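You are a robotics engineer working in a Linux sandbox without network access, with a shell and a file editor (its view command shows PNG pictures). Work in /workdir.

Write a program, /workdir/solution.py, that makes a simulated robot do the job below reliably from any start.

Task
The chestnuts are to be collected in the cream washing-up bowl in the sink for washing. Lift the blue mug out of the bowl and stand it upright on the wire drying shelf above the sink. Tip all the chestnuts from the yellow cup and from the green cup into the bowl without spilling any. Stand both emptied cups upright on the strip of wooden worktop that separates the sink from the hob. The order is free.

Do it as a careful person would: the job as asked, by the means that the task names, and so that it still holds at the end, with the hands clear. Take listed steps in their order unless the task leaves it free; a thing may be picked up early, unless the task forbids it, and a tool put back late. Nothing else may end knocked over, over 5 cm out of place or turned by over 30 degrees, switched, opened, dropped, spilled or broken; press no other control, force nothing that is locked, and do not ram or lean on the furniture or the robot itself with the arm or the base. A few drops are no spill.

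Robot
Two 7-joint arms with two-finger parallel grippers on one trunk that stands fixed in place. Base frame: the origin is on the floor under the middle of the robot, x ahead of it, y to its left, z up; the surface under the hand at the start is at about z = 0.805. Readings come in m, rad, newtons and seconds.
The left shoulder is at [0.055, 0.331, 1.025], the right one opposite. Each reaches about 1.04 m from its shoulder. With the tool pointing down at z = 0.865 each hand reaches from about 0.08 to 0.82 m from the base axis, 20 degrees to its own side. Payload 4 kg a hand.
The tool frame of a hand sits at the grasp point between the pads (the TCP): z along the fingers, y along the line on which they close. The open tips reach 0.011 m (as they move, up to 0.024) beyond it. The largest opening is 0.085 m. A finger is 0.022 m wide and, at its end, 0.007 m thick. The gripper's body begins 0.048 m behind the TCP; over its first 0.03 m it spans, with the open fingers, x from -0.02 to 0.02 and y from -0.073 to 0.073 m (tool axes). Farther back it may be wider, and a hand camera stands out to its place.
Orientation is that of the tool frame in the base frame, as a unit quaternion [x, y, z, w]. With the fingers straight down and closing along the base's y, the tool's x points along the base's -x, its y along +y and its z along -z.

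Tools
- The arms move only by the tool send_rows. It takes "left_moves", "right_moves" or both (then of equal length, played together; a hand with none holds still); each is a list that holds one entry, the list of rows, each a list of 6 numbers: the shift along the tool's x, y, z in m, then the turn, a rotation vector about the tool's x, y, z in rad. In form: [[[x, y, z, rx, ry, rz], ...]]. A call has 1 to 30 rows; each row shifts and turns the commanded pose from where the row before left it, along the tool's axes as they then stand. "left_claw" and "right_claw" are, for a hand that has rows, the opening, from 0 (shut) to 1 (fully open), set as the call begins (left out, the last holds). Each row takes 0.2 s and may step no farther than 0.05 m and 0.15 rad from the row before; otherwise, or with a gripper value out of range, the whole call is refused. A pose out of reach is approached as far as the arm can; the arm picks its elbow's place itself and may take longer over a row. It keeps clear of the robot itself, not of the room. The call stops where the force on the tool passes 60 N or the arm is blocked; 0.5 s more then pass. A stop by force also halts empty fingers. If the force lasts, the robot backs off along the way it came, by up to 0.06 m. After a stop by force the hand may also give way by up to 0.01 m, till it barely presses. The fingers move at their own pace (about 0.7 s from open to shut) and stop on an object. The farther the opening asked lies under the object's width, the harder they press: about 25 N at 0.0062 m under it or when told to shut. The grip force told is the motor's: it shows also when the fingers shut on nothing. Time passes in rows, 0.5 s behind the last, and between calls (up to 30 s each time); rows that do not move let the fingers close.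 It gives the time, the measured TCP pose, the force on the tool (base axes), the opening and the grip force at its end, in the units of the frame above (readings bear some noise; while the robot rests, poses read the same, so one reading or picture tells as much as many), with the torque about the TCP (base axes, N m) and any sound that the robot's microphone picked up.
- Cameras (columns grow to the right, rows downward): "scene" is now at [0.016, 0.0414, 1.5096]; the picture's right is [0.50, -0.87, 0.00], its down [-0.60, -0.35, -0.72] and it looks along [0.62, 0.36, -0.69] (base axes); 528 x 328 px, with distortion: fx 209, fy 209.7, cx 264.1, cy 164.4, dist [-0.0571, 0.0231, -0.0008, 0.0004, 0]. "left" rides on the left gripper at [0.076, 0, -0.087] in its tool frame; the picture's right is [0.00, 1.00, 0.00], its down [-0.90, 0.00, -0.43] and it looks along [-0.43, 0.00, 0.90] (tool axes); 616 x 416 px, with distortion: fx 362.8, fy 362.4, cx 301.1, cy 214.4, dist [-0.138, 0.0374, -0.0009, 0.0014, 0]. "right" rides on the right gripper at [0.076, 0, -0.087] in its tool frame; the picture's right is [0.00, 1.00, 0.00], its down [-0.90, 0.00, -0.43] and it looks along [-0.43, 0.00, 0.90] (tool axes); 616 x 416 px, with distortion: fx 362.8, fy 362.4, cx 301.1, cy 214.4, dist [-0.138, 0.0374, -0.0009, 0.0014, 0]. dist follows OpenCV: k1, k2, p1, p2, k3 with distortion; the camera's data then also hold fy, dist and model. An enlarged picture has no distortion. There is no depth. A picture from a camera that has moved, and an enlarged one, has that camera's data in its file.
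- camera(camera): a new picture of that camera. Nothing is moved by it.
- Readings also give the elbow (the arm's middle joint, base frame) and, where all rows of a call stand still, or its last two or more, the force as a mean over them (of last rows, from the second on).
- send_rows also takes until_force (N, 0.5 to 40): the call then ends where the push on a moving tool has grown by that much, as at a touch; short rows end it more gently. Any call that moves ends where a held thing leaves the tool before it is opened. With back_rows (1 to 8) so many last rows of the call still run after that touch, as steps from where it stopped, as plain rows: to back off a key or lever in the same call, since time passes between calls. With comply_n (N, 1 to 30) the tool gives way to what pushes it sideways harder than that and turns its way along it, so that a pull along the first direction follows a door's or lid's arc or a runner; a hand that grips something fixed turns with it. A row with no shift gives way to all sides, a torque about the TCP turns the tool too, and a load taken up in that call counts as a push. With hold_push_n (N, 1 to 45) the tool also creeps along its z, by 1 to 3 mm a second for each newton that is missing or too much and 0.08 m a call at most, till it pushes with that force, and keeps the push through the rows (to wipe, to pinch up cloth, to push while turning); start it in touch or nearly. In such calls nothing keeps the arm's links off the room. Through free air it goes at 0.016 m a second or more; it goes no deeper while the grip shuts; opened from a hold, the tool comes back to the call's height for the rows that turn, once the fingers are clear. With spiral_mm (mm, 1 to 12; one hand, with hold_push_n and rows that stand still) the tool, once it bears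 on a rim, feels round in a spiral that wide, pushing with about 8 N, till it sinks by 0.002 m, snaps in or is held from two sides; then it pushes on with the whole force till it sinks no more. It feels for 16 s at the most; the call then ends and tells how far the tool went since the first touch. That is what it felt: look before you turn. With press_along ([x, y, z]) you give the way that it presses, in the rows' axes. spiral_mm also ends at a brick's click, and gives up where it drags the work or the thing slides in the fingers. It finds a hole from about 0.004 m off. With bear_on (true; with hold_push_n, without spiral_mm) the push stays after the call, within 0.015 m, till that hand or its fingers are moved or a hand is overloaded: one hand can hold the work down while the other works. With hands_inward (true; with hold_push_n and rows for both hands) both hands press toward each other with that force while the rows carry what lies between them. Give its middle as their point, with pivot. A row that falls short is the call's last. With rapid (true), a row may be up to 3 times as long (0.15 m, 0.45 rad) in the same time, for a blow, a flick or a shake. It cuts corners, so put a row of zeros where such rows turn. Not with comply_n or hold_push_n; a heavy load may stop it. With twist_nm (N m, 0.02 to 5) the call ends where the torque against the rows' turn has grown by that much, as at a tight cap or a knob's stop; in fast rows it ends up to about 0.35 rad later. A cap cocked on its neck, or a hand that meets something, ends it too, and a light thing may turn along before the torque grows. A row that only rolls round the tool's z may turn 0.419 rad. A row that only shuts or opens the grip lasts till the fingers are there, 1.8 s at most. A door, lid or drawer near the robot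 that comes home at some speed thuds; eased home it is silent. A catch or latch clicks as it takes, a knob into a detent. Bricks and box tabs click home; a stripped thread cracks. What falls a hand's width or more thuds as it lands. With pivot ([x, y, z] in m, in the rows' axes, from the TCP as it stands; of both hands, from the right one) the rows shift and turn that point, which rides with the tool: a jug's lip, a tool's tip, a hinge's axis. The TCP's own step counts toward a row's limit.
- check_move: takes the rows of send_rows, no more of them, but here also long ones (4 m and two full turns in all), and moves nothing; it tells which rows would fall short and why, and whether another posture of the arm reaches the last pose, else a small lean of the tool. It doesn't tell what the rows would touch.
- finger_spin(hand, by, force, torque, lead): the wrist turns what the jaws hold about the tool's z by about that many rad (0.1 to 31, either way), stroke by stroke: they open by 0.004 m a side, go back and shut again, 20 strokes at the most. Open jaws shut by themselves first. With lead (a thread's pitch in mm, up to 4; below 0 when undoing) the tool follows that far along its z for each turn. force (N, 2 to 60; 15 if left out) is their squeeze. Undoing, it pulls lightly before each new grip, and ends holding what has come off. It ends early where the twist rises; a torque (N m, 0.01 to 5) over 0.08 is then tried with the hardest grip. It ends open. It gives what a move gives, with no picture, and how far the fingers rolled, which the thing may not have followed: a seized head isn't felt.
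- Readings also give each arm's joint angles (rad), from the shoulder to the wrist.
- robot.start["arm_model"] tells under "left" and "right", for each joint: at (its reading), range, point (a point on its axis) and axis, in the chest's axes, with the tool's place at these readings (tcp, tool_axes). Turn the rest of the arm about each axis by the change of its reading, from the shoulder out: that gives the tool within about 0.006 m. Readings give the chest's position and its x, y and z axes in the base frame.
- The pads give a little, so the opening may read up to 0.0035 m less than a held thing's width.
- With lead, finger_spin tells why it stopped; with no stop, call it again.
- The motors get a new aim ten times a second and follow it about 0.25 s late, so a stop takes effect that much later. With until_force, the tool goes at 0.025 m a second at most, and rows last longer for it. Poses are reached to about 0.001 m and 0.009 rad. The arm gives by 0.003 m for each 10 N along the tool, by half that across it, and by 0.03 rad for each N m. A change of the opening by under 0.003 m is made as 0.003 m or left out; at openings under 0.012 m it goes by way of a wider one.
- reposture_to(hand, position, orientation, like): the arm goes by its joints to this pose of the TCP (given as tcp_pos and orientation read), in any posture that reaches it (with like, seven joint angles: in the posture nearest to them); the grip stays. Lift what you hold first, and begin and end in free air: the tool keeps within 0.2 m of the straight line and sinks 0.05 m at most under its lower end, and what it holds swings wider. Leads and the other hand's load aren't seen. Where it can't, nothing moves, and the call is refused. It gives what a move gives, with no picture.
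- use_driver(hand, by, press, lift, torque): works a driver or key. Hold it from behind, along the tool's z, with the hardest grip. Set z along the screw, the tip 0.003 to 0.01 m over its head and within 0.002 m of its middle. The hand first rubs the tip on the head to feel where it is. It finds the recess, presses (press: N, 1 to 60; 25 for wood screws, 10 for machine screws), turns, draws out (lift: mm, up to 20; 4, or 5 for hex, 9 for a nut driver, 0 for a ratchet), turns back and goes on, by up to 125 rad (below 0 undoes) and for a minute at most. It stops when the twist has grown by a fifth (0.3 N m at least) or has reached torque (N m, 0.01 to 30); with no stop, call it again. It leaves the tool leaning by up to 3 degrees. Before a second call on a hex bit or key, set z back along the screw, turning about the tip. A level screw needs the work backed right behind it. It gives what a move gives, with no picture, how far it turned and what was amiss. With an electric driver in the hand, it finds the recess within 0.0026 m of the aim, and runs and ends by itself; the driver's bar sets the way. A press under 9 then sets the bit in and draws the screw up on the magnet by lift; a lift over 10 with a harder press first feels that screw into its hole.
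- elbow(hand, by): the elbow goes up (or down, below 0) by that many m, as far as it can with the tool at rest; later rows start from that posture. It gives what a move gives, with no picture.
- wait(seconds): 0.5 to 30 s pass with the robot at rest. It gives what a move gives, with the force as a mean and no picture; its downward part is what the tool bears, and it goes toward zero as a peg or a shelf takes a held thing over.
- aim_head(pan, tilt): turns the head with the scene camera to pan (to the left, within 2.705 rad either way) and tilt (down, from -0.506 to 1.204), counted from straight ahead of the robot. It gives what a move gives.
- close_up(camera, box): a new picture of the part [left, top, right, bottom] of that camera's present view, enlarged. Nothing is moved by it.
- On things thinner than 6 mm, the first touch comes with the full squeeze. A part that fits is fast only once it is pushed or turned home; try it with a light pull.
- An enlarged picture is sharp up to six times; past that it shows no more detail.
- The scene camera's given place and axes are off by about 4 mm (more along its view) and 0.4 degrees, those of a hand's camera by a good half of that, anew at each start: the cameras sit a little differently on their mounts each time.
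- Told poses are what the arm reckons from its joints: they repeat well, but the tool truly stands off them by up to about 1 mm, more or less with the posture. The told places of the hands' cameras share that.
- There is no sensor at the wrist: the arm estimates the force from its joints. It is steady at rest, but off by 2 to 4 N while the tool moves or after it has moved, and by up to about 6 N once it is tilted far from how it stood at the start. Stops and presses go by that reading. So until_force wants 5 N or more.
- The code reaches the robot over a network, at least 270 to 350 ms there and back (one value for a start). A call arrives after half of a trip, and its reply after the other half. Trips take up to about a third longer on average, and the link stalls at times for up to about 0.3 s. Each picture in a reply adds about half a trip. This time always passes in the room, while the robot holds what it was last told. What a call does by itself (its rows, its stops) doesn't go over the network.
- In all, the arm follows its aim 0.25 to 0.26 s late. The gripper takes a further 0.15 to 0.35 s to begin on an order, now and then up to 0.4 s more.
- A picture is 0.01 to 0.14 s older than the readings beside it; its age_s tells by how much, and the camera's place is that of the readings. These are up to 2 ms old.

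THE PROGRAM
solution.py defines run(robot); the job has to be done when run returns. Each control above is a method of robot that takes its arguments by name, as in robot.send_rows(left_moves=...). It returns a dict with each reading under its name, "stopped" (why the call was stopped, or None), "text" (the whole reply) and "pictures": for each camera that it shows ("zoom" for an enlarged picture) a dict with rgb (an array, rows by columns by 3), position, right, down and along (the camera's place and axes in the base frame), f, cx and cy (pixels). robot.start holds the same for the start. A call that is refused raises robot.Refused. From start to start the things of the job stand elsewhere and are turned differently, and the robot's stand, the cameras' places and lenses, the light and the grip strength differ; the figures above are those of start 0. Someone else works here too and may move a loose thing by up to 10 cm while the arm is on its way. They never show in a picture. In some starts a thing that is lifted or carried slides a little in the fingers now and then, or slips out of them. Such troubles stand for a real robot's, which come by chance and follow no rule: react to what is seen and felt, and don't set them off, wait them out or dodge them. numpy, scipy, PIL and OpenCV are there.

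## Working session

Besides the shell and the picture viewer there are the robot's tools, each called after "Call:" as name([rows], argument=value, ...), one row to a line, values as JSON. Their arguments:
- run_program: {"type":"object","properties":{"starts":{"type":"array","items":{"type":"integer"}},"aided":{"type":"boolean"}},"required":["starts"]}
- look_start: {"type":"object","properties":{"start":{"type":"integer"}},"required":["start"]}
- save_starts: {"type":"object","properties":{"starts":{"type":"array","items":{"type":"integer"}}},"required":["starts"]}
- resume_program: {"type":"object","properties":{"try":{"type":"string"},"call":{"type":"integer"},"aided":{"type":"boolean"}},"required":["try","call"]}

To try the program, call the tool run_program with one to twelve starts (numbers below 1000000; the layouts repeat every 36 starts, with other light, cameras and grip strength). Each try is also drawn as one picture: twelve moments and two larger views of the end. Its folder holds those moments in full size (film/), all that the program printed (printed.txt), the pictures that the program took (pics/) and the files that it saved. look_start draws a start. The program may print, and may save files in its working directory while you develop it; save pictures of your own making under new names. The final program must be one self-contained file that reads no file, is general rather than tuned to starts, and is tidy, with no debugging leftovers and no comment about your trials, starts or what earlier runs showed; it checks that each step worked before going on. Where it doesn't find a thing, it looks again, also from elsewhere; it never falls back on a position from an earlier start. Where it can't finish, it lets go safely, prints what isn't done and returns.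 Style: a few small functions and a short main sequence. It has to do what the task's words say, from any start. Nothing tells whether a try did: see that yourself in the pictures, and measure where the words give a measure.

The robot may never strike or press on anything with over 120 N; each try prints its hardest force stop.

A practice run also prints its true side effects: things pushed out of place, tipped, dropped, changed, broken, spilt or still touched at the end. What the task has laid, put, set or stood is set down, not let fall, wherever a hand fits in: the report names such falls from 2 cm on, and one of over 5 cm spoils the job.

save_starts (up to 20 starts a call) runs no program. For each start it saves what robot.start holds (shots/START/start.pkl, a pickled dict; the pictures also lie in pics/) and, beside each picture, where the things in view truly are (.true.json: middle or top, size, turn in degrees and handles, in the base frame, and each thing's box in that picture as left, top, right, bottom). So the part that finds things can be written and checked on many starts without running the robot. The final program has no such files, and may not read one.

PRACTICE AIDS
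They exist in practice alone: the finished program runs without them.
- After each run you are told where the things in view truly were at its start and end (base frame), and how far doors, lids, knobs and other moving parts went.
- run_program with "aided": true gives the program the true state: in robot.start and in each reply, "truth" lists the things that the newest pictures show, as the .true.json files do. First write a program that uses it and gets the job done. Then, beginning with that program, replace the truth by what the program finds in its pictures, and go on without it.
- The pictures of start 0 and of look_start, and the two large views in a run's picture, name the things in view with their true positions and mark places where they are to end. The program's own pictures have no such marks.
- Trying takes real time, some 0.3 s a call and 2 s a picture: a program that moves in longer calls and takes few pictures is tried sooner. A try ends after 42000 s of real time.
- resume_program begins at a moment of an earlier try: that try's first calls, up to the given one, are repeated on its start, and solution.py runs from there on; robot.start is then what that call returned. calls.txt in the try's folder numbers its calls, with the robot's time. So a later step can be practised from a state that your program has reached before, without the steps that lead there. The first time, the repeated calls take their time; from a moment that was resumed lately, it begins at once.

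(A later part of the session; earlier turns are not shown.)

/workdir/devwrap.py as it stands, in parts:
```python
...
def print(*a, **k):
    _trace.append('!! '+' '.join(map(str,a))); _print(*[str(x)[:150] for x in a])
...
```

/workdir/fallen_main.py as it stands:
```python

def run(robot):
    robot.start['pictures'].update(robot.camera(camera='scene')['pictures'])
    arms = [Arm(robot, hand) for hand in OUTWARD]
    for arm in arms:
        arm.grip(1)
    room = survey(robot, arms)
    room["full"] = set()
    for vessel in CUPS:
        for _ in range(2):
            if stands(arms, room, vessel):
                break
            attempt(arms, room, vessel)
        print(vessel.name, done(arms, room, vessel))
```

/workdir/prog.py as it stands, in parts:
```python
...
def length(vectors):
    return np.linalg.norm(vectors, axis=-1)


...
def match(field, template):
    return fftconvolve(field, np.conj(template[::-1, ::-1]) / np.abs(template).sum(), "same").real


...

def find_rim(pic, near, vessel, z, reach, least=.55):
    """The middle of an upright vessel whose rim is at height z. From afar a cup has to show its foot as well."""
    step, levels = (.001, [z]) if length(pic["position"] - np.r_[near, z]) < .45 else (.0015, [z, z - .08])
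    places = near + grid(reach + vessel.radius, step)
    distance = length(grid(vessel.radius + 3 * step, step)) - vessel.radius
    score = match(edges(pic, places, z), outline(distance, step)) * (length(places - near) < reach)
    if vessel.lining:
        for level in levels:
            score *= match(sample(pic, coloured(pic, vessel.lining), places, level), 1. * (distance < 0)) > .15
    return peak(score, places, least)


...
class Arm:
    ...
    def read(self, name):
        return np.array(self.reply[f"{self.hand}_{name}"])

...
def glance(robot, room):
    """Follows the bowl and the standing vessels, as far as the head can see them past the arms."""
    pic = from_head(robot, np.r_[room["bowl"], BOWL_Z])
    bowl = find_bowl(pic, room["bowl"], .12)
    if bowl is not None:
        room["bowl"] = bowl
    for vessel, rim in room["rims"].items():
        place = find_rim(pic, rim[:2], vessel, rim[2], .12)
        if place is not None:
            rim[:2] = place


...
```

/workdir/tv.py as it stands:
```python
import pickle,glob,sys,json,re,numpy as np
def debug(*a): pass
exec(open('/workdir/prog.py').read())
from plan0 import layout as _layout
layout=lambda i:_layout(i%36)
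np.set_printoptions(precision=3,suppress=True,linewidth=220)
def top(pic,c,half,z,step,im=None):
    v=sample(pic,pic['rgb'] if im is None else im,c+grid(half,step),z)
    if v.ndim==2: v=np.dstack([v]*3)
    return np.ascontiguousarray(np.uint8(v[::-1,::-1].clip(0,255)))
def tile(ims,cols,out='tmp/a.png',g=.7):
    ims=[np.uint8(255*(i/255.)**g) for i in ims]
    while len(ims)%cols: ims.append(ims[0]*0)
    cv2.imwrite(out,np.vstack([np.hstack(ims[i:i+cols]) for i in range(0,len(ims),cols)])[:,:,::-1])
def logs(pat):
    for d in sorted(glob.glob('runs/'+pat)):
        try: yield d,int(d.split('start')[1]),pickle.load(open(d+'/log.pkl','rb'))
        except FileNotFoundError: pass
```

```bash
cd /workdir && python - <<'E'
import glob,re,numpy as np,collections
S=collections.defaultdict(list)
for d in glob.glob('runs/0[0-3][0-9]_*/trace.txt'):
    if d[5:8]<'008': continue
    cam=None
    for l in open(d):
        m=re.match(r'  #\d+ pic (\w+) (\S*)',l)
        if m: cam=m[1].replace('left','hand').replace('right','hand') if 'find_vessel' in m[2] else None; mug='mug' in m[2]
        m=re.search(r'find_rim peak \[.*\] (\S+) 0.55',l)
        if m and cam and .48<float(m[1])<.76: S[cam,mug].append((float(m[1]),d[5:8]))
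for k,v in S.items(): print(k,' '.join(f'{a}({b})' for a,b in sorted(set(v))))
E
```

```text
('zoom', False) 0.54(035) 0.54(039) 0.55(035) 0.55(039) 0.57(035) 0.58(035) 0.67(008) 0.68(009) 0.7(008) 0.7(010) 0.71(010) 0.72(008) 0.72(010) 0.73(010) 0.74(010) 0.75(010) 0.75(029) 0.75(039)
('scene', False) 0.49(038) 0.5(038) 0.54(035) 0.56(035) 0.57(039) 0.58(039)
```

```bash
cd /workdir && python - <<'E'
s=open('prog.py').read()
s=s.replace("def find_rim(pic, near, vessel, z, reach, least=.55):","def find_rim(pic, near, vessel, z, reach, least=.66):")
s=s.replace("place = find_rim(pic, rim[:2], vessel, rim[2], .12)","place = find_rim(pic, rim[:2], vessel, rim[2], .12, least=.55)")
open('prog.py','w').write(s)
E
cat prog.py devwrap.py > solution.py
```

```text
(no output)
```

Call:
run_program(starts=[107144,73,82,88])

```text
start 107144: the program ran to its end; ended at 319 s after 148 calls; force stops 0; side effects: none; picture: runs/040_start107144/film.png
truly, at the start (base frame, m): enamel mug middle [0.47, 0.175, 0.879], turned -90.0 degrees; drying shelf top [0.7, 0.155, 1.038], turned -90.0 degrees; plastic cup middle [0.321, -0.111, 0.85], turned 144.0 degrees; washing up bowl middle [0.47, 0.19, 0.903], turned -90.0 degrees; worktop next to the sink top [0.45, -0.12, 0.8], turned -90.0 degrees; plastic cup middle [0.642, -0.104, 0.85], turned -73.0 degrees; dish cloth middle [0.323, 0.176, 0.931], its own corners [[0.318, 0.274, 0.883], [0.315, 0.085, 0.874], [0.332, 0.079, 0.909], [0.327, 0.265, 0.9]], 15% lying open; sink rail drying shelf middle [0.685, 0.155, 1.036], turned to -0.0 degrees (shut 0.0, open 88.0)
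truly, at the end (base frame, m): enamel mug middle [0.67, 0.19, 1.078], turned -102.0 degrees; drying shelf top [0.7, 0.155, 1.038], turned -90.0 degrees; plastic cup middle [0.414, -0.127, 0.85], turned 129.0 degrees; washing up bowl middle [0.47, 0.19, 0.903], turned -90.0 degrees; worktop next to the sink top [0.45, -0.12, 0.8], turned -90.0 degrees; plastic cup middle [0.593, -0.129, 0.85], turned -76.0 degrees; pan rail third hook middle [0.808, -0.621, 1.287], slid to 0.0 (shut -0.04, open 0.04)
truly, parts that move: sink rail drying shelf turns from 0 (shut) to 88 (open) degrees: -0 at the start, -0 to -0 on the way, -0 at the end; brass tap spout turns from -15 (shut) to 45 (open) degrees: 3 at the start, 3 to 3 on the way, 3 at the end; brass tap cold handle turns from 0 (shut) to 120 (open) degrees: 0 at the start, 0 to 0 on the way, 0 at the end; brass tap hot handle turns from 0 (shut) to 120 (open) degrees: 0 at the start, 0 to 0 on the way, 0 at the end; pan rail second hook slides from -40 (shut) to 40 (open) mm: -0 at the start, -0 to -0 on the way, -0 at the end; sink rail drying rack slides from -30 (shut) to 0 (open) mm: 0 at the start, 0 to 0 on the way, -0 at the end; sink rail caddy slides from -90 (shut) to 40 (open) mm: -0 at the start, -0 to -0 on the way, -0 at the end; sink rail grater hook slides from -10 (shut) to 10 (open) mm: 0 at the start, 0 to 0 on the way, 0 at the end

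start 73: the program ran to its end; ended at 305 s after 148 calls; force stops 0; side effects: none; picture: runs/040_start73/film.png
truly, at the start (base frame, m): enamel mug middle [0.62, 0.125, 0.879], turned -90.0 degrees; plastic cup middle [0.441, -0.166, 0.85], turned -117.0 degrees; washing up bowl middle [0.62, 0.14, 0.903], turned -90.0 degrees; worktop next to the sink top [0.6, -0.17, 0.8], turned -90.0 degrees; plastic cup middle [0.591, -0.21, 0.85], turned 88.0 degrees; dish cloth middle [0.473, 0.126, 0.931], its own corners [[0.468, 0.224, 0.883], [0.465, 0.035, 0.874], [0.482, 0.029, 0.909], [0.477, 0.215, 0.9]], 15% lying open
truly, at the end (base frame, m): enamel mug middle [0.832, 0.161, 1.078], turned -50.0 degrees; drying shelf top [0.85, 0.105, 1.038], turned -90.0 degrees; plastic cup middle [0.746, -0.168, 0.85], turned -131.0 degrees; washing up bowl middle [0.62, 0.14, 0.903], turned -90.0 degrees; plastic cup middle [0.596, -0.168, 0.85], turned 86.0 degrees
truly, parts that move: brass tap spout turns from -15 (shut) to 45 (open) degrees: 3 at the start, 3 to 3 on the way, 3 at the end; brass tap hot handle turns from 0 (shut) to 120 (open) degrees: 0 at the start, 0 to 0 on the way, 0 at the end; kettle lid turns from 0 (shut) to 82 (open) degrees: -0 at the start, -0 to -0 on the way, -0 at the end; brass tap cold handle turns from 0 (shut) to 120 (open) degrees: 0 at the start, 0 to 0 on the way, 0 at the end; sink rail drying shelf turns from 0 (shut) to 88 (open) degrees: -0 at the start, -0 to -0 on the way, -0 at the end; sink rail drying rack slides from -30 (shut) to 0 (open) mm: 0 at the start, 0 to 0 on the way, -0 at the end; sink rail grater hook slides from -10 (shut) to 10 (open) mm: 0 at the start, 0 to 0 on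 the way, 0 at the end; sink rail caddy slides from -90 (shut) to 40 (open) mm: -0 at the start, -0 to -0 on the way, -0 at the end

start 82: the program ran to its end; ended at 307 s after 148 calls; force stops 0; side effects: none; picture: runs/040_start82/film.png
truly, at the start (base frame, m): enamel mug middle [0.62, 0.075, 0.879], turned -90.0 degrees; plastic cup middle [0.413, -0.26, 0.85], turned -60.0 degrees; washing up bowl middle [0.62, 0.09, 0.903], turned -90.0 degrees; worktop next to the sink top [0.6, -0.22, 0.8], turned -90.0 degrees; plastic cup middle [0.639, -0.221, 0.85], turned 136.0 degrees; dish cloth middle [0.473, 0.076, 0.931], its own corners [[0.468, 0.174, 0.883], [0.465, -0.015, 0.874], [0.482, -0.021, 0.909], [0.477, 0.165, 0.9]], 15% lying open
truly, at the end (base frame, m): enamel mug middle [0.839, 0.111, 1.078], turned -25.0 degrees; drying shelf top [0.85, 0.055, 1.038], turned -90.0 degrees; plastic cup middle [0.478, -0.224, 0.85], turned -64.0 degrees; washing up bowl middle [0.62, 0.09, 0.903], turned -90.0 degrees; worktop next to the sink top [0.6, -0.22, 0.8], turned -90.0 degrees; plastic cup middle [0.69, -0.222, 0.85], turned 113.0 degrees
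truly, parts that move: brass tap spout turns from -15 (shut) to 45 (open) degrees: 3 at the start, 3 to 3 on the way, 3 at the end; brass tap hot handle turns from 0 (shut) to 120 (open) degrees: 0 at the start, 0 to 0 on the way, 0 at the end; kettle lid turns from 0 (shut) to 82 (open) degrees: -0 at the start, -0 to -0 on the way, -0 at the end; brass tap cold handle turns from 0 (shut) to 120 (open) degrees: 0 at the start, 0 to 0 on the way, 0 at the end; sink rail drying shelf turns from 0 (shut) to 88 (open) degrees: -0 at the start, -0 to -0 on the way, -0 at the end; sink rail drying rack slides from -30 (shut) to 0 (open) mm: 0 at the start, 0 to 0 on the way, -0 at the end; sink rail grater hook slides from -10 (shut) to 10 (open) mm: 0 at the start, 0 to 0 on the way, 0 at the end; sink rail caddy slides from -90 (shut) to 40 (open) mm: -0 at the start, -0 to -0 on the way, -0 at the end

start 88: the program ran to its end; ended at 297 s after 144 calls; force stops 0; side effects: none; picture: runs/040_start88/film.png
truly, at the start (base frame, m): enamel mug middle [0.67, 0.075, 0.879], turned -90.0 degrees; drying shelf top [0.9, 0.055, 1.038], turned -90.0 degrees; plastic cup middle [0.489, -0.241, 0.85], turned 150.0 degrees; washing up bowl middle [0.67, 0.09, 0.903], turned -90.0 degrees; worktop next to the sink top [0.65, -0.22, 0.8], turned -90.0 degrees; plastic cup middle [0.762, -0.219, 0.85], turned -71.0 degrees; dish cloth middle [0.523, 0.076, 0.931], its own corners [[0.518, 0.174, 0.883], [0.515, -0.015, 0.874], [0.532, -0.021, 0.909], [0.527, 0.165, 0.9]], 15% lying open
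truly, at the end (base frame, m): enamel mug middle [0.88, 0.107, 1.078], turned -38.0 degrees; drying shelf top [0.9, 0.055, 1.038], turned -90.0 degrees; plastic cup middle [0.526, -0.228, 0.85], turned 134.0 degrees; washing up bowl middle [0.67, 0.09, 0.903], turned -90.0 degrees; worktop next to the sink top [0.65, -0.22, 0.8], turned -90.0 degrees; plastic cup middle [0.739, -0.217, 0.85], turned -61.0 degrees
truly, parts that move: brass tap spout turns from -15 (shut) to 45 (open) degrees: 3 at the start, 3 to 3 on the way, 3 at the end; brass tap hot handle turns from 0 (shut) to 120 (open) degrees: 0 at the start, 0 to 0 on the way, 0 at the end; brass tap cold handle turns from 0 (shut) to 120 (open) degrees: 0 at the start, 0 to 0 on the way, 0 at the end; kettle lid turns from 0 (shut) to 82 (open) degrees: -0 at the start, -0 to -0 on the way, -0 at the end; sink rail drying shelf turns from 0 (shut) to 88 (open) degrees: -0 at the start, -0 to -0 on the way, -0 at the end; sink rail drying rack slides from -30 (shut) to 0 (open) mm: 0 at the start, 0 to 0 on the way, -0 at the end; sink rail grater hook slides from -10 (shut) to 10 (open) mm: 0 at the start, 0 to 0 on the way, 0 at the end; sink rail caddy slides from -90 (shut) to 40 (open) mm: -0 at the start, -0 to -0 on the way, -0 at the end
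green cup: stopped in row 7 (right hand): the held thing left the tool; the commanded pose is now the measured one
```

```bash
cd /workdir && cat prog.py fallen_main.py devwrap.py > solution.py; sed -n '83,86p' runs/039_start107144/calls.txt | tr '\n' ';'; echo; python - <<'E'
exec(open('/workdir/tv.py').read())
import collections
S=collections.defaultdict(list)
for d in glob.glob('runs/0[0-4][0-9]_*/trace.txt'):
    if d[5:8] not in('008','009','010','039','040'): continue
    B,_=layout(int(d.split('start')[1].split('/')[0]))
    for l in open(d):
        m=re.match(r'  #\d+ pic (\w+) (\S*)',l)
        if m: tag='/'.join(m[2].split('/')[-3:-1])
        m=re.search(r'find_bowl peak \[(.*)\] (\S+) ',l)
        if m: S[tag].append((float(m[2]),length(np.array(m[1].split(),float)-B)))
for k,v in S.items():
    v=np.array(v); ok=v[:,0]>.47; print(k,len(v),'seen',ok.mean().round(2),'max err seen',v[ok,1].max().round(3),'max err any',v[:,1].max().round(3),'scores',np.percentile(v[:,0],[0,5,50]),'best wrong',v[v[:,1]>.02,0].max(initial=0))
E
```

```text
83 184.4 s send_rows;84 189.9 s reposture_to;85 191.7 s aim_head;86 192.1 s camera;
survey/find_furniture 50 seen 1.0 max err seen 0.019 max err any 0.019 scores [0.56 0.59 0.69] best wrong 0.0
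empty_cup/pour 48 seen 0.94 max err seen 0.021 max err any 0.447 scores [0.36  0.463 0.685] best wrong 0.63
attempt/glance 105 seen 1.0 max err seen 0.018 max err any 0.018 scores [0.61  0.632 0.69 ] best wrong 0.0
pour/glance 52 seen 1.0 max err seen 0.018 max err any 0.018 scores [0.61  0.656 0.69 ] best wrong 0.0
empty_cup/glance 52 seen 0.62 max err seen 0.018 max err any 0.018 scores [0.41 0.44 0.49] best wrong 0.0
```

Call:
resume_program(try="039_start107144", call=85)

```text
start 107144: the program ran to its end; ended at 385 s after 100 calls; force stops 0; side effects: none; picture: runs/041_start107144/film.png
truly, at the start (base frame, m): enamel mug middle [0.47, 0.175, 0.879], turned -90.0 degrees; drying shelf top [0.7, 0.155, 1.038], turned -90.0 degrees; plastic cup middle [0.321, -0.111, 0.85], turned 144.0 degrees; washing up bowl middle [0.47, 0.19, 0.903], turned -90.0 degrees; worktop next to the sink top [0.45, -0.12, 0.8], turned -90.0 degrees; plastic cup middle [0.642, -0.104, 0.85], turned -73.0 degrees; dish cloth middle [0.323, 0.176, 0.931], its own corners [[0.318, 0.274, 0.883], [0.315, 0.085, 0.874], [0.332, 0.079, 0.909], [0.327, 0.265, 0.9]], 15% lying open; sink rail drying shelf middle [0.685, 0.155, 1.036], turned to -0.0 degrees (shut 0.0, open 88.0)
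truly, at the end (base frame, m): enamel mug middle [0.69, 0.204, 1.078], turned -11.0 degrees; drying shelf top [0.7, 0.155, 1.038], turned -90.0 degrees; plastic cup middle [0.474, -0.123, 0.85], turned -10.0 degrees; washing up bowl middle [0.47, 0.19, 0.903], turned -90.0 degrees; worktop next to the sink top [0.45, -0.12, 0.8], turned -90.0 degrees; plastic cup middle [0.642, -0.104, 0.85], turned -73.0 degrees; pan rail third hook middle [0.808, -0.621, 1.287], slid to 0.0 (shut -0.04, open 0.04)
truly, parts that move: sink rail drying shelf turns from 0 (shut) to 88 (open) degrees: -0 at the start, -0 to -0 on the way, -0 at the end; brass tap spout turns from -15 (shut) to 45 (open) degrees: 3 at the start, 3 to 3 on the way, 3 at the end; brass tap cold handle turns from 0 (shut) to 120 (open) degrees: 0 at the start, 0 to 0 on the way, 0 at the end; sink rail drying rack slides from -30 (shut) to 0 (open) mm: 0 at the start, 0 to 0 on the way, -0 at the end; sink rail caddy slides from -90 (shut) to 40 (open) mm: -0 at the start, -0 to -0 on the way, -0 at the end; sink rail grater hook slides from -10 (shut) to 10 (open) mm: 0 at the start, 0 to 0 on the way, 0 at the end; pan rail first hook slides from -40 (shut) to 40 (open) mm: 0 at the start, 0 to 0 on the way, 0 at the end; brass tap hot handle turns from 0 (shut) to 120 (open) degrees: 0 at the start, 0 to 0 on the way, 0 at the end
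yellow cup True
green cup False
```

```bash
cd /workdir && cat prog.py
```

```text
"""Stands the mug on the drying shelf, tips both cups into the bowl and stands the cups between sink and hob.

A pose is [x, y, z, heading, tilt, roll] in metres and degrees: the fingers point along the heading, tilted up
from straight down, and at roll 0 the hand camera is on top. The room holds the middles of the bowl, the shelf
and the strip of worktop, as seen, and the rims of the vessels that stand about.
"""
import itertools
from collections import namedtuple
from functools import partial

import cv2
import numpy as np
from scipy.optimize import minimize
from scipy.signal import fftconvolve
from scipy.spatial.transform import Rotation

Vessel = namedtuple("Vessel", "name lining radius height floor depth opening widths")
MUG = Vessel("blue mug", None, .0415, .08, .839, .018, .5, (.003, .03))
CUPS = [Vessel(f"{colour} cup", colour, .0355, .1, .8, .028, 1, (.055, .079)) for colour in ("yellow", "green")]
GRIP_RADIUS, TAPER = .0325, .08
TOP_Z, SINK_Z, BOWL_Z, SHELF_Z = .8, .93, .971, 1.038
COLOURS = {"chestnut": (-40, 22, .15), "wood": (5, 36, .4), "yellow": (36, 75, .4), "green": (85, 165, .3), "blue": (212, 255, .45)}
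OUTWARD = {"left": 1, "right": -1}
PARKED = {"left": [-1, -.2, 0, 1.5, 0, .9, 0], "right": [-.6, -.2, 0, 1.5, 0, .9, 0]}
# The hand as balls: x, y, z in the tool's frame, and radius. It is the same on either side of y = 0.
HALF_HAND = np.array([(.006, .046, .007, .006), (-.006, .046, .007, .006), (0, .05, -.015, .014), (0, .055, -.045, .02),
                      (0, .05, -.075, .022), (0, 0, -.075, .025), (0, 0, -.13, .045), (-.036, 0, -.1, .028),
                      (.08, 0, -.098, .025), (.06, .028, -.15, .025), (0, 0, -.19, .04), (0, 0, -.25, .04)])
HAND = np.unique(np.r_[HALF_HAND, HALF_HAND * (1, -1, 1, 1)], axis=0)


class Trouble(Exception):
    """A step did not go as it should."""


class Unseen(Trouble):
    """A thing is in none of the pictures taken for it."""


# Geometry

def length(vectors):
    return np.linalg.norm(vectors, axis=-1)


def unit(degrees):
    return np.stack([np.cos(np.radians(degrees)), np.sin(np.radians(degrees))], -1)


def frames(poses):
    """The tool's 4 x 4 frames at these poses."""
    poses = np.asarray(poses, float)
    flat = poses.reshape(-1, 6)
    out = np.tile(np.eye(4), (len(flat), 1, 1))
    out[:, :3, :3] = Rotation.from_euler("ZYZ", flat[:, 3:] * [1, -1, 1] + [0, 180, 180], degrees=True).as_matrix()
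    out[:, :3, 3] = flat[:, :3]
    return out.reshape(*poses.shape[:-1], 4, 4)


def pose_of(point, rotation):
    heading, tilt, roll = rotation.as_euler("ZYZ", degrees=True)
    return np.r_[point, (heading + 135) % 360 - 135, 180 - tilt, roll % 360 - 180]


def backed(pose, by=.09):
    return np.r_[pose[:3] - by * frames(pose)[:3, 2], pose[3:]]


def at_height(pose, z):
    return np.r_[pose[:2], z, pose[3:]]


def bowl_wall(offsets):
    """How far points, counted from the bowl's middle, lie outside its rim."""
    corner = np.abs(offsets) - (.07, .09)
    return length(corner.clip(0)) + corner.max(-1).clip(None, 0) - .078


def in_sink(place, room):
    return place[1] > room["strip"][1] + .11


def clearance(points, room):
    """How far points are from worktop, sink, shelf, wall, utensils, trunk, bowl and standing vessels."""
    (sx, sy), (tx, ty) = room["shelf"], room["strip"]
    boxes = [((tx - .24, -9, 0), (9, 9, TOP_Z + .005)),
             ((tx - .25, ty + .09, 0), (9, ty + .14, SINK_Z)), ((tx - .25, ty + .09, 0), (tx - .19, 9, SINK_Z)),
             ((sx - .112, sy - .177, SHELF_Z - .023), (9, sy + .177, SHELF_Z)), ((sx + .13, -9, 0), (9, 9, 9)),
             ((sx + .05, -9, .95), (9, sy - .165, 1.35)), ((sx + .02, sy + .2, .95), (9, 9, 1.35)),
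             ((-.3, -.1, 0), (.07, .1, 1.6))]
    gaps = [length(np.maximum(np.subtract(low, points), points - high).clip(0)) for low, high in boxes]
    xy, z = points[..., :2], points[..., 2]
    wall = bowl_wall(xy - room["bowl"]) + .006 + .2 * (BOWL_Z - z).clip(0)
    gaps.append(np.hypot((np.abs(wall) - .008).clip(0), (z - BOWL_Z - .004).clip(0)))
    for x, y, top in room["rims"].values():
        gaps.append(np.hypot((length(xy - (x, y)) - .04).clip(0), (z - top).clip(0)))
    return np.min(gaps, 0)


# Seeing: a picture is laid onto a level plane, where things have their true shape and size.

def pixels(pic, points):
    local = (points - pic["position"]) @ np.array([pic["right"], pic["down"], pic["along"]]).T
    x, y = np.moveaxis(local[..., :2] / local[..., 2:].clip(1e-3), -1, 0).clip(-1.6, 1.6)
    k1, k2, p1, p2, k3 = pic.get("dist", np.zeros(5))
    r = x * x + y * y
    radial = 1 + r * (k1 + r * (k2 + r * k3))
    x, y = x * radial + 2 * p1 * x * y + p2 * (r + 2 * x * x), y * radial + p1 * (r + 2 * y * y) + 2 * p2 * x * y
    return np.stack([pic["cx"] + pic["f"] * x, pic["cy"] + pic.get("fy", pic["f"]) * y], -1).astype(np.float32)


def grid(half, step):
    ticks = np.arange(-round(half / step), round(half / step) + 1) * step
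    return np.stack(np.meshgrid(ticks, ticks, indexing="ij"), -1)


def sample(pic, image, places, z, border=cv2.BORDER_CONSTANT):
    """The values of an image at places of the plane at height z."""
    return cv2.remap(np.float32(image), pixels(pic, np.insert(places, 2, z, -1)), None, cv2.INTER_LINEAR, borderMode=border)


def coloured(pic, colour, blur=1):
    hue, saturation, _ = cv2.split(cv2.cvtColor(cv2.GaussianBlur(pic["rgb"] / np.float32(255), None, blur), cv2.COLOR_RGB2HSV))
    low, high, least = COLOURS[colour]
    return ((hue - low) % 360 < high - low) & (saturation > least)


def edges(pic, places, z):
    """Edges as complex numbers of twice their normal's angle: +1 for an edge along y, -1 for one along x."""
    view = cv2.GaussianBlur(np.sqrt(sample(pic, pic["rgb"], places, z, cv2.BORDER_REPLICATE) + 8), None, 1)
    dx, dy = np.gradient(view, axis=(0, 1))
    seen = sample(pic, np.ones(pic["rgb"].shape[:2]), places, z)
    return ((dx + 1j * dy) ** 2).sum(2) * seen / ((dx * dx + dy * dy).sum(2) + .1)


def outline(distance, step):
    """The edges of a shape that is given by the distance from its border."""
    dx, dy = np.gradient(distance, step)
    return (dx + 1j * dy) ** 2 * np.exp(-(distance / step) ** 2)


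def match(field, template):
    return fftconvolve(field, np.conj(template[::-1, ::-1]) / np.abs(template).sum(), "same").real


def peak(score, places, least):
    """The place with the best score, or None if that is too poor."""
    debug("peak", places.reshape(score.size, -1)[score.argmax()], round(score.max(), 2), least)
    return places.reshape(score.size, -1)[score.argmax()] if score.max() > least else None


def find_bowl(pic, near, reach=.45, step=.003):
    places = near + grid(reach + .18, step)
    score = match(edges(pic, places, BOWL_Z), outline(bowl_wall(grid(.18, step)), step))
    return peak(score * (length(places - near) < reach), places, .47)


def find_shelf(pic, near, step=.002):
    """Wires that run from a front bar to the cross bars of the hinge, with the upright rack behind."""
    places = near + grid(.42, step)
    x, y = np.moveaxis(grid(.22, step), -1, 0)
    wires = (np.abs(x + .005) < .1) * (np.abs(y) < .172) + (x > .15) * (np.abs(y) < .12)
    hinge = (np.abs(x - .12) < .022) * np.where(np.abs(y) < .172, 1, -1) * (np.abs(y) < .21)
    front = (np.abs(x + .125) < .02) * (np.abs(y) < .172)
    return peak(match(edges(pic, places, SHELF_Z), 5. * hinge + front - wires), places, .25)


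def find_strip(pic, near, step=.004):
    """The wood beside the front left corner of the black hob."""
    places = near + grid(.8, step)
    x, y = np.moveaxis(grid(.32, step), -1, 0)
    hob = (x > -.18) & (x < .2) & (y < -.087)
    wood = (x > -.22) & (x < .2) & (y < -.035) & ~hob
    dark = cv2.blur(pic["rgb"], (3, 3)).max(2) < .35 * np.percentile(pic["rgb"].max(2), 80)
    return peak(match(sample(pic, 1. * dark - coloured(pic, "wood"), places, TOP_Z), 1. * hob - wood), places, .7)


def find_rim(pic, near, vessel, z, reach, least=.66):
    """The middle of an upright vessel whose rim is at height z. From afar a cup has to show its foot as well."""
    step, levels = (.001, [z]) if length(pic["position"] - np.r_[near, z]) < .45 else (.0015, [z, z - .08])
    places = near + grid(reach + vessel.radius, step)
    distance = length(grid(vessel.radius + 3 * step, step)) - vessel.radius
    score = match(edges(pic, places, z), outline(distance, step)) * (length(places - near) < reach)
    if vessel.lining:
        for level in levels:
            score *= match(sample(pic, coloured(pic, vessel.lining), places, level), 1. * (distance < 0)) > .15
    return peak(score, places, least)


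def lying_cup(pic, cup, lie, z):
    """The pixels that a lying cup covers. Its lie is the place to grip it and the heading from mouth to foot."""
    along = np.repeat([[-cup.depth], [cup.height - cup.depth]], 18, 0)
    across, up = np.hsplit((GRIP_RADIUS - TAPER * along) * unit(np.arange(0, 720, 20)), 2)
    ends = np.c_[lie[:2] + along * unit(lie[2]) + across * unit(lie[2] + 90), z + up - TAPER * along]
    hull = cv2.convexHull(pixels(pic, ends))
    return cv2.fillConvexPoly(np.zeros(pic["rgb"].shape[:2], np.uint8), np.int32(16 * hull), 1, shift=4) > 0


def find_fallen(pic, near, cup, z, reach, least=.7, headings=range(0, 360, 45)):
    """The lie of a fallen cup whose axis is at height z. The other cup and dark reflections count neither way."""
    def misfit(lie):
        shape = lying_cup(pic, cup, lie, z)
        return -np.count_nonzero(shape & patch & counts) / max(1, np.count_nonzero((shape | patch) & counts))

    mask, places = coloured(pic, cup.lining), near + grid(reach, .004)
    middle = peak(match(sample(pic, mask, places, z), np.ones((13, 13))), places, .6)
    if middle is None:
        return None
    labels, brightness = cv2.connectedComponents(np.uint8(mask))[1], pic["rgb"].max(2)
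    patch = labels == np.bincount(labels[mask & lying_cup(pic, cup, np.r_[middle, 0], z)], minlength=1).argmax()
    dark = patch & (brightness < .4 * np.percentile(brightness[patch], 80))
    counts = ~dark & ~coloured(pic, CUPS[CUPS.index(cup) - 1].lining)
    guesses = [np.r_[middle, heading] + np.diag([.02, .02, 30], -1)[:, :3] for heading in headings]
    fits = [minimize(misfit, guess[0], method="Nelder-Mead", options={"initial_simplex": guess}) for guess in guesses]
    return peak(-np.array([fit.fun for fit in fits]), np.array([fit.x for fit in fits]), least)


def find_handle(pic, mug):
    """The heading in which the most blue stands out from the mug."""
    headings = np.arange(0, 360, 5)
    places = mug + np.linspace(.055, .07, 6)[:, None, None] * unit(headings)
    return headings[sample(pic, coloured(pic, "blue"), places, MUG.floor + .06).sum(0).argmax()]


def holds_chestnuts(pic, rim):
    """Whether anything brown lies on the floor of the upright cup with this rim."""
    offsets = grid(.022, .001)
    brown = sample(pic, coloured(pic, "chestnut", 3), rim[:2] + offsets, rim[2] - .085)
    debug("brown", round(brown[length(offsets) < .022].mean(), 2))
    return brown[length(offsets) < .022].mean() > .08


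# Moving

class Chain:
    """An arm's kinematics, for many postures at once."""

    def __init__(self, start, hand):
        model, chest = start["arm_model"][hand], np.array(start["chest position"])
        self.at, self.range = np.array(model["at"]), np.array(model["range"])
        self.points, self.axes = model["point"] + chest, model["axis"] / length(model["axis"])[:, None]
        self.tool = np.eye(4)
        self.tool[:3] = np.c_[np.transpose(model["tool_axes"]), model["tcp"] + chest]
        self.twists = np.zeros((7, 4, 4))
        self.twists[:, :3, :3] = np.cross(np.eye(3), self.axes[:, None])
        self.twists[:, :3, 3] = np.cross(self.points, self.axes)

    def forward(self, q):
        """The tool's frames and the joints' points and axes."""
        link, points, axes = np.tile(np.eye(4), (len(q), 1, 1)), [], []
        for angle, point, axis, twist in zip((q - self.at).T[..., None, None], self.points, self.axes, self.twists):
            points.append(link[:, :3, :3] @ point + link[:, :3, 3])
            axes.append(link[:, :3, :3] @ axis)
            link = link @ (np.eye(4) + np.sin(angle) * twist + (1 - np.cos(angle)) * (twist @ twist))
        return link @ self.tool, np.stack(points, 1), np.stack(axes, 1)

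    def follow(self, q, poses, rounds):
        """The nearest postures at these poses, and how far each is from a singular one (-1 if out of reach)."""
        goal = frames(poses)
        for _ in range(rounds):
            tool, points, axes = self.forward(q)
            miss = np.c_[goal[:, :3, 3] - tool[:, :3, 3], .15 * np.cross(tool[:, :3, :3], goal[:, :3, :3], axis=1).sum(2)]
            jacobian = np.concatenate([np.cross(axes, tool[:, None, :3, 3] - points), .3 * axes], 2)
            square = jacobian.transpose(0, 2, 1) @ jacobian
            step = (jacobian @ np.linalg.solve(square + 1e-4 * np.eye(6), miss[..., None]))[..., 0]
            q = q + step / np.maximum(1, np.abs(step).max(1, keepdims=True) / .4)
        return q, np.where(length(miss) < .001, np.sqrt(np.linalg.eigvalsh(square)[:, 0].clip(0)), -1)

    def margins(self, q, room):
        """The leeway of the hand, of the arm and of the joints; 1 is ample."""
        tool, points, _ = self.forward(q)
        hand = HAND[:, :3] @ tool[:, :3, :3].transpose(0, 2, 1) + tool[:, None, :3, 3]
        return np.c_[(clearance(hand, room) - HAND[:, 3]).min(1) / .015,
                     (clearance(points[:, 2:6], room).min(1) - .05) / .04,
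                     np.minimum(q - self.range[:, 0], self.range[:, 1] - q).min(1) / .15]


class Arm:
    """An arm that keeps its last readings, the vessel it works on and the trail along which it has carried it."""

    def __init__(self, robot, hand):
        self.robot, self.hand, self.chain, self.reply = robot, hand, Chain(robot.start, hand), robot.start
        self.vessel, self.trail = None, []

    def read(self, name):
        return np.array(self.reply[f"{self.hand}_{name}"])

    def pose(self):
        return pose_of(self.read("tcp_pos"), Rotation.from_quat(self.read("orientation")))

    def look(self):
        return self.robot.camera(camera=self.hand)["pictures"][self.hand]

    def holds(self, least=.003, most=.08):
        return self.read("gripper_force") > 5 and least < self.read("grip_width") < most

    def posture(self, q):
        tool = self.chain.forward(np.array([q]))[0][0]
        goal = {"position": tool[:3, 3].tolist(), "orientation": Rotation.from_matrix(tool[:3, :3]).as_quat().tolist()}
        for _ in range(4):
            try:
                self.reply = self.robot.reposture_to(hand=self.hand, like=list(map(float, q)), **goal)
                if self.reply["stopped"]:
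                    raise Trouble(self.reply["stopped"])
                return
            except self.robot.Refused as refusal:
                debug("refused", refusal)
< truncated lines 309-356 >
...ow + share * (q - now), room) for share in (.25, .5, .75, 1)]
        first = q
        for leg, share in itertools.product(range(routes.shape[1] - 1), np.linspace(.2, 1, 5)):
            q, ease = chain.follow(q, routes[:, leg] * (1 - share) + routes[:, leg + 1] * share, 4)
            margins += [chain.margins(q, room), ease[:, None] / .03]
        score = -np.log(np.exp(-3 * np.concatenate(margins, 1)).sum(1)) / 3
        best = score.argmax()
        debug(self.hand, len(routes), 'score', round(score[best], 2), 'min', round(np.concatenate(margins, 1)[best].min(), 2), routes[best, min(2, routes.shape[1] - 1)].round(3).tolist(), routes[best, -1].round(3).tolist())
        return score[best], self, routes[best], first[best]


def choose(arms, routes, room, from_here=False):
    """The arm and the route with the most leeway, with the arm brought to where that route begins."""
    routes = np.array(list(routes))
    score, arm, route, q = max((arm.rate(routes, room, from_here) for arm in arms), key=lambda plan: plan[0])
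    if score < -1:
        raise Trouble("there is no clear way")
    if not from_here:
        arm.posture(q)
    return arm, route


# Routes

def approach(grasp, height=1.13):
    return [at_height(backed(grasp), height), backed(grasp), grasp]


def pinch(mug, floor, heading, tilt, side):
    """The pose that grips the mug's wall on its left or right side, with the slanting pads centred on the curve."""
    middle = mug + .037 * unit(heading + side) + MUG.depth * np.tan(np.radians(tilt)) / 2 * unit(heading)
    return np.r_[middle, floor + MUG.height - MUG.depth, heading, tilt, 0]


def mug_routes(mug, handle, room):
    """Ways to pinch the mug's wall away from its handle and to carry it onto the shelf."""
    for heading, tilt, side, there, shift in itertools.product(range(-90, 91, 15), (17, 25, 33, 41), (-90, 90), range(-60, 61, 30), (-.06, 0, .06)):
        if unit(heading + side) @ unit(handle) < .4:
            grasp = pinch(mug, MUG.floor, heading, tilt, side)
            place = pinch(room["shelf"] + (-.03, shift), SHELF_Z, there, tilt, side)
            clear = np.r_[grasp[:2] + room["bowl"] - mug, 1.15, grasp[3:]]
            yield approach(grasp) + [at_height(grasp, grasp[2] + .03), clear, at_height(place, 1.15), place]


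def way_out(grasp, room):
    """From the strip up beside the shelf, and along the strip until the way to the bowl is open."""
    raised = np.r_[grasp[0], grasp[1] + np.clip(room["strip"][1] - grasp[1], -.01, .01), .975, grasp[3:]]
    return [raised, np.r_[min(grasp[0], room["shelf"][0] - .245), room["strip"][1], 1.08, grasp[3:]]]


def pour_routes(start, room):
    """Ways to roll a held cup over above the bowl, clear of the shelf."""
    for heading, roll, short in itertools.product(range(-90, 111, 20), (-155, 155), (-.02, .03)):
        if abs(heading - start[3]) <= 100:
            x, y = room["bowl"] - (.015, 0) - short * unit(heading)
            over = np.r_[min(x, room["shelf"][0] - .23), y, 1.08, heading, start[4], 0]
            yield [start, over, np.r_[over[:2], 1.06, heading, 135 - start[4], roll]]


def cup_routes(place, cup, room):
    """Ways to grip a cup across its top, to carry it to the bowl and to pour."""
    for heading, tilt in itertools.product(range(-120, 151, 15), (45, 57)):
        grasp = np.r_[place, cup.floor + cup.height - cup.depth, heading, tilt, 0]
        raised, gate = way_out(grasp, room)
        for pour in pour_routes(gate, room):
            yield approach(grasp) + [raised] + pour


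def free_spots(room):
    spots = room["strip"] + np.linspace((-.135, 0), (.135, 0), 10)
    gaps = np.min([np.full(len(spots), .15)] + [length(spots - rim[:2]) for rim in room["rims"].values()], 0)
    return spots[gaps == gaps.max()]


def return_routes(start, cup, room):
    """Ways from above the bowl to free spots on the strip, and away from there."""
    for spot, heading in itertools.product(free_spots(room), range(-120, 151, 15)):
        place = np.r_[spot, cup.floor + cup.height - cup.depth, heading, start[4], 0]
        yield [start] + way_out(place, room)[::-1] + approach(place)[::-1]


def righting_routes(lie, z, cup, room):
    """Ways to grip a lying cup near its mouth, to draw it into the open, to roll it upright and to stand it."""
    axis = np.r_[unit(lie[2]), 0]
    off_wall = np.r_[lie[0], np.clip(room["strip"][1] + .03, lie[1] - .012, lie[1]), z + .004]
    limit = (room["shelf"][0] - .19, np.inf) if in_sink(lie, room) else (room["shelf"][0], room["strip"][1] + .025)
    for tilt, lean, roll in itertools.product(range(-5, 56, 15), range(-30, 31, 15), (0, 180)):
        tool = frames([0, 0, 0, lie[2], tilt, roll])[:3, :3]
        grasp = pose_of(off_wall, Rotation.from_rotvec(lean * axis, degrees=True) * Rotation.from_matrix(tool))
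        drawn = np.r_[np.minimum(grasp[:2], limit), z + .025, grasp[3:]]
        lifted = at_height(drawn, z + .2)
        for spot, heading, turn in itertools.product(free_spots(room)[[0, -1]], range(-30, 121, 30), (0, -360)):
            upright = grasp[5] + (roll + 180 - grasp[5]) % 360 + turn
            place = np.r_[spot, cup.floor + cup.height - cup.depth, heading, 85 - tilt, upright]
            raised, gate = way_out(place, room)
            yield approach(grasp, z + .19) + [drawn, lifted, (lifted + gate) / 2, gate, raised, place]


# Looking about

def from_head(robot, point, half=None):
    """A picture by the head aimed at a point; with half, enlarged to that many metres on either side of it."""
    x, y, z = point - robot.start["pictures"]["scene"]["position"]
    robot.aim_head(pan=float(np.arctan2(y, x)), tilt=float(min(np.arctan2(-z, np.hypot(x, y)), 1.2)))
    pic = robot.camera(camera="scene")["pictures"]["scene"]
    if half is None:
        return pic
    middle, size = pixels(pic, point), pic["f"] * half / length([x, y, z]) * np.array([1.3, .8])
    box = np.clip([middle - size, middle + size], 0, pic["rgb"].shape[1::-1])
    return robot.close_up(camera="scene", box=box.astype(int).ravel().tolist())["pictures"]["zoom"]


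def from_above(arms, room, point):
    """A picture by a hand's camera from above a point."""
    tilt = 20 if point[2] < 1 and point[0] < .8 else 45
    poses = [backed(np.r_[point, heading, tilt, 0], .27) for heading in range(-45, 46, 15)]
    arm, _ = choose(arms, zip(poses, poses), room)
    arm.grip(1)
    pic = arm.look()
    arm.park()
    return pic


def first_sight(name, pictures, find):
    """What find makes of the first picture that shows the thing, and that picture."""
    for pic in pictures:
        place = find(pic)
        if place is not None:
            return place, pic
    raise Unseen(f"the {name} is not to be seen")


def find_furniture(robot, name, find, near, z, half=None):
    shifts = (0, 0), (0, .25), (0, -.25), (.2, 0)
    pictures = (from_head(robot, np.r_[near + shift, z], half) for shift in shifts)
    return first_sight(name, pictures, lambda pic: find(pic, near))[0]


def find_vessel(arms, room, vessel, near, z, reach, head_first=True, find=find_rim):
    """Finds a vessel with the head or from above, and enters it in the room."""
    def pictures():
        point = np.r_[near, z]
        if head_first:
            yield from_head(arms[0].robot, point, reach + .1)
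        for shift in 0, -.1, .1:
            yield from_above(arms, room, point + (shift, 0, 0))
        yield from_head(arms[0].robot, point)

    place, pic = first_sight(vessel.name, pictures(), lambda pic: find(pic, near, vessel, z, reach))
    room["rims"][vessel] = np.r_[place[:2], z]
    return place, pic


def glance(robot, room):
    """Follows the bowl and the standing vessels, as far as the head can see them past the arms."""
    pic = from_head(robot, np.r_[room["bowl"], BOWL_Z])
    bowl = find_bowl(pic, room["bowl"], .12)
    if bowl is not None:
        room["bowl"] = bowl
    for vessel, rim in room["rims"].items():
        place = find_rim(pic, rim[:2], vessel, rim[2], .12, least=.55)
        if place is not None:
            rim[:2] = place


def survey(robot, arms):
    for arm in arms:
        arm.park()
    bowl = find_furniture(robot, "bowl", find_bowl, np.array([.55, .25]), BOWL_Z)
    shelf = find_furniture(robot, "shelf", find_shelf, bowl + (.2, 0), SHELF_Z, .3)
    strip = find_furniture(robot, "strip of worktop", find_strip, bowl - (0, .25), TOP_Z)
    room = {"bowl": bowl, "shelf": shelf, "strip": strip, "rims": {}, "full": set(CUPS)}
    closer = find_shelf(from_above(arms, room, np.r_[shelf, SHELF_Z]), shelf)
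    if closer is not None and length(closer - shelf) < .07:
        room["shelf"] = closer
    return room


# Handling

def pick_up(arms, room, vessel, routes, find=find_rim):
    """Closes in on a vessel, looking again on the way, and grips it. Gives the arm and the rest of its route."""
    def realign(slack, least=.55):
        seen = find(arm.look(), rim[:2], vessel, rim[2], .12, least)
        if seen is None or length(seen[:2] - rim[:2]) > slack:
            raise Trouble("it is not seen where it was")
        route[1:4, :2] += seen[:2] - rim[:2]
        rim[:2] = seen[:2]

    rim = room["rims"].pop(vessel)
    arm, route = choose(arms, routes, room)
    arm.vessel = vessel
    arm.grip(vessel.opening)
    realign(.03)
    arm.go(route[1])
    realign(.02)
    arm.go(route[2], pace=.005, until_force=15)
    if find is find_rim:
        realign(.008, .4)
    arm.grip(0)
    arm.trail = []
    if not arm.holds(*vessel.widths):
        raise Trouble("the fingers did not get hold of it")
    return arm, route[3:]


def carry(arm, *poses):
    for pose in poses:
        arm.go(pose)
        arm.look()  # debug
        if not arm.holds(*arm.vessel.widths):
            raise Trouble("it slipped in the fingers")


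def lower(arm, z):
    """Sinks towards height z until the hand gets no further, and tells whether something stopped it."""
    before = np.inf
    while before - arm.pose()[2] > .005:
        before = arm.pose()[2]
        if arm.move(at_height(arm.pose(), z), pace=.0022, until_force=6):
            return False
    return True


def let_go(arm, back=.09):
    arm.grip(arm.vessel.opening)
    arm.move(backed(arm.pose(), back), pace=.015)
    arm.move(at_height(arm.pose(), max(arm.pose()[2], 1.13)))
    arm.vessel = None
    arm.park()


def set_down(arm, pose):
    arm.go(at_height(pose, pose[2] + .045))
    if not lower(arm, pose[2] - .03):
        raise Trouble("nothing bears it")
    if arm.pose()[2] > pose[2] + .038:
        raise Trouble("something is in the way under it")
    let_go(arm)


def withdraw(arm):
    """Takes back whatever the hand still holds, lets go and parks the arm."""
    if arm.holds() and arm.trail:
        grasp, *trail = arm.trail
        for pose in trail[::-1]:
            arm.move(pose)
        arm.move(at_height(grasp, grasp[2] + .045))
        if arm.holds():
            lower(arm, grasp[2] - .05)
    sunk = arm.vessel.floor + arm.vessel.height + .02 - arm.pose()[2]
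    let_go(arm, np.clip(sunk / unit(arm.pose()[4])[0], 0, .09))


def pour(arm, room):
    """Tips the held cup over the bowl until its floor is bare."""
    for _ in range(3):
        glance(arm.robot, room)
        _, (_, over, tipped) = choose([arm], pour_routes(arm.pose(), room), room, from_here=True)
        carry(arm, over, tipped)
        arm.robot.wait(seconds=1)
        carry(arm, over)
        if not holds_chestnuts(arm.look(), arm.pose()[:3] + (0, 0, arm.vessel.depth)):
            return
    raise Trouble("chestnuts are left in it")


# The job

def shelve_mug(arms, room):
    mug, pic = find_vessel(arms, room, MUG, room["bowl"], MUG.floor + MUG.height, .14, head_first=False)
    arm, route = pick_up(arms, room, MUG, mug_routes(mug, find_handle(pic, mug), room))
    carry(arm, *route[:-1])
    set_down(arm, route[-1])


def empty_cup(arms, room, cup):
    arm, route = pick_up(arms, room, cup, cup_routes(room["rims"][cup][:2], cup, room))
    carry(arm, *route[:2])
    pour(arm, room)
    room["full"].discard(cup)
    glance(arm.robot, room)
    _, route = choose([arm], return_routes(arm.pose(), cup, room), room, from_here=True)
    carry(arm, *route[1:3])
    set_down(arm, route[3])


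def right_cup(arms, room, cup):
    """Stands a cup that has fallen over, on the worktop or in the bowl, on the strip."""
    lie, _ = find_vessel(arms, room, cup, room["strip"], TOP_Z + .05, .5, find=find_fallen)
    if cup in room["full"]:
        print(f"{cup.name}: it fell before it was emptied, so chestnuts may be spilled")
    z = (MUG.floor if in_sink(lie, room) else TOP_Z) + GRIP_RADIUS
    lie, _ = find_vessel(arms, room, cup, lie[:2], z, .1, head_first=False, find=find_fallen)
    find = partial(find_fallen, headings=lie[2] + np.array([-20, 0, 20]))
    arm, route = pick_up(arms, room, cup, righting_routes(lie, z, cup, room), find)
    carry(arm, *route[:-1])
    set_down(arm, route[-1])


def stands(arms, room, vessel):
    """Whether the vessel is seen upright about the place where it is to end."""
    near, floor, reach = (room["shelf"], SHELF_Z, .15) if vessel is MUG else (room["strip"], TOP_Z, .32)
    try:
        find_vessel(arms, room, vessel, near, floor + vessel.height, reach)
    except Unseen:
        room["rims"].pop(vessel, None)
    return vessel in room["rims"]


def done(arms, room, vessel):
    goal, leeway = (room["shelf"], (.1, .15)) if vessel is MUG else (room["strip"], (.175, .05))
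    return (vessel not in room["full"] and stands(arms, room, vessel)
            and (np.abs(room["rims"][vessel][:2] - goal) < leeway).all())


def attempt(arms, room, vessel):
    """Deals with one vessel and ends with empty, parked hands."""
    try:
        glance(arms[0].robot, room)
        if vessel is MUG:
            shelve_mug(arms, room)
        elif vessel in [cup for cup in CUPS if stands(arms, room, cup)]:
            empty_cup(arms, room, vessel)
        else:
            right_cup(arms, room, vessel)
    except Trouble as trouble:
        print(f"{vessel.name}: {trouble}")
    finally:
        for arm in arms:
            if arm.vessel:
                withdraw(arm)


def see_to(arms, room, vessel):
    """Tries until the vessel is seen as it should be, and tells whether it is."""
    for _ in range(3):
        attempt(arms, room, vessel)
        if done(arms, room, vessel):
            return True
    return False


def run(robot):
    arms = [Arm(robot, hand) for hand in OUTWARD]
    undone = [MUG, *CUPS]
    try:
        room = survey(robot, arms)
        for _ in range(3):
            for vessel in undone:
                if not see_to(arms, room, vessel) and vessel is MUG:
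                    break
            undone = [vessel for vessel in (MUG, *CUPS) if not done(arms, room, vessel)]
            if not undone:
                return
    except (Trouble, robot.Refused) as trouble:
        print(f"Stopped: {trouble}")
    print("Not done:", ", ".join(vessel.name for vessel in undone))
```

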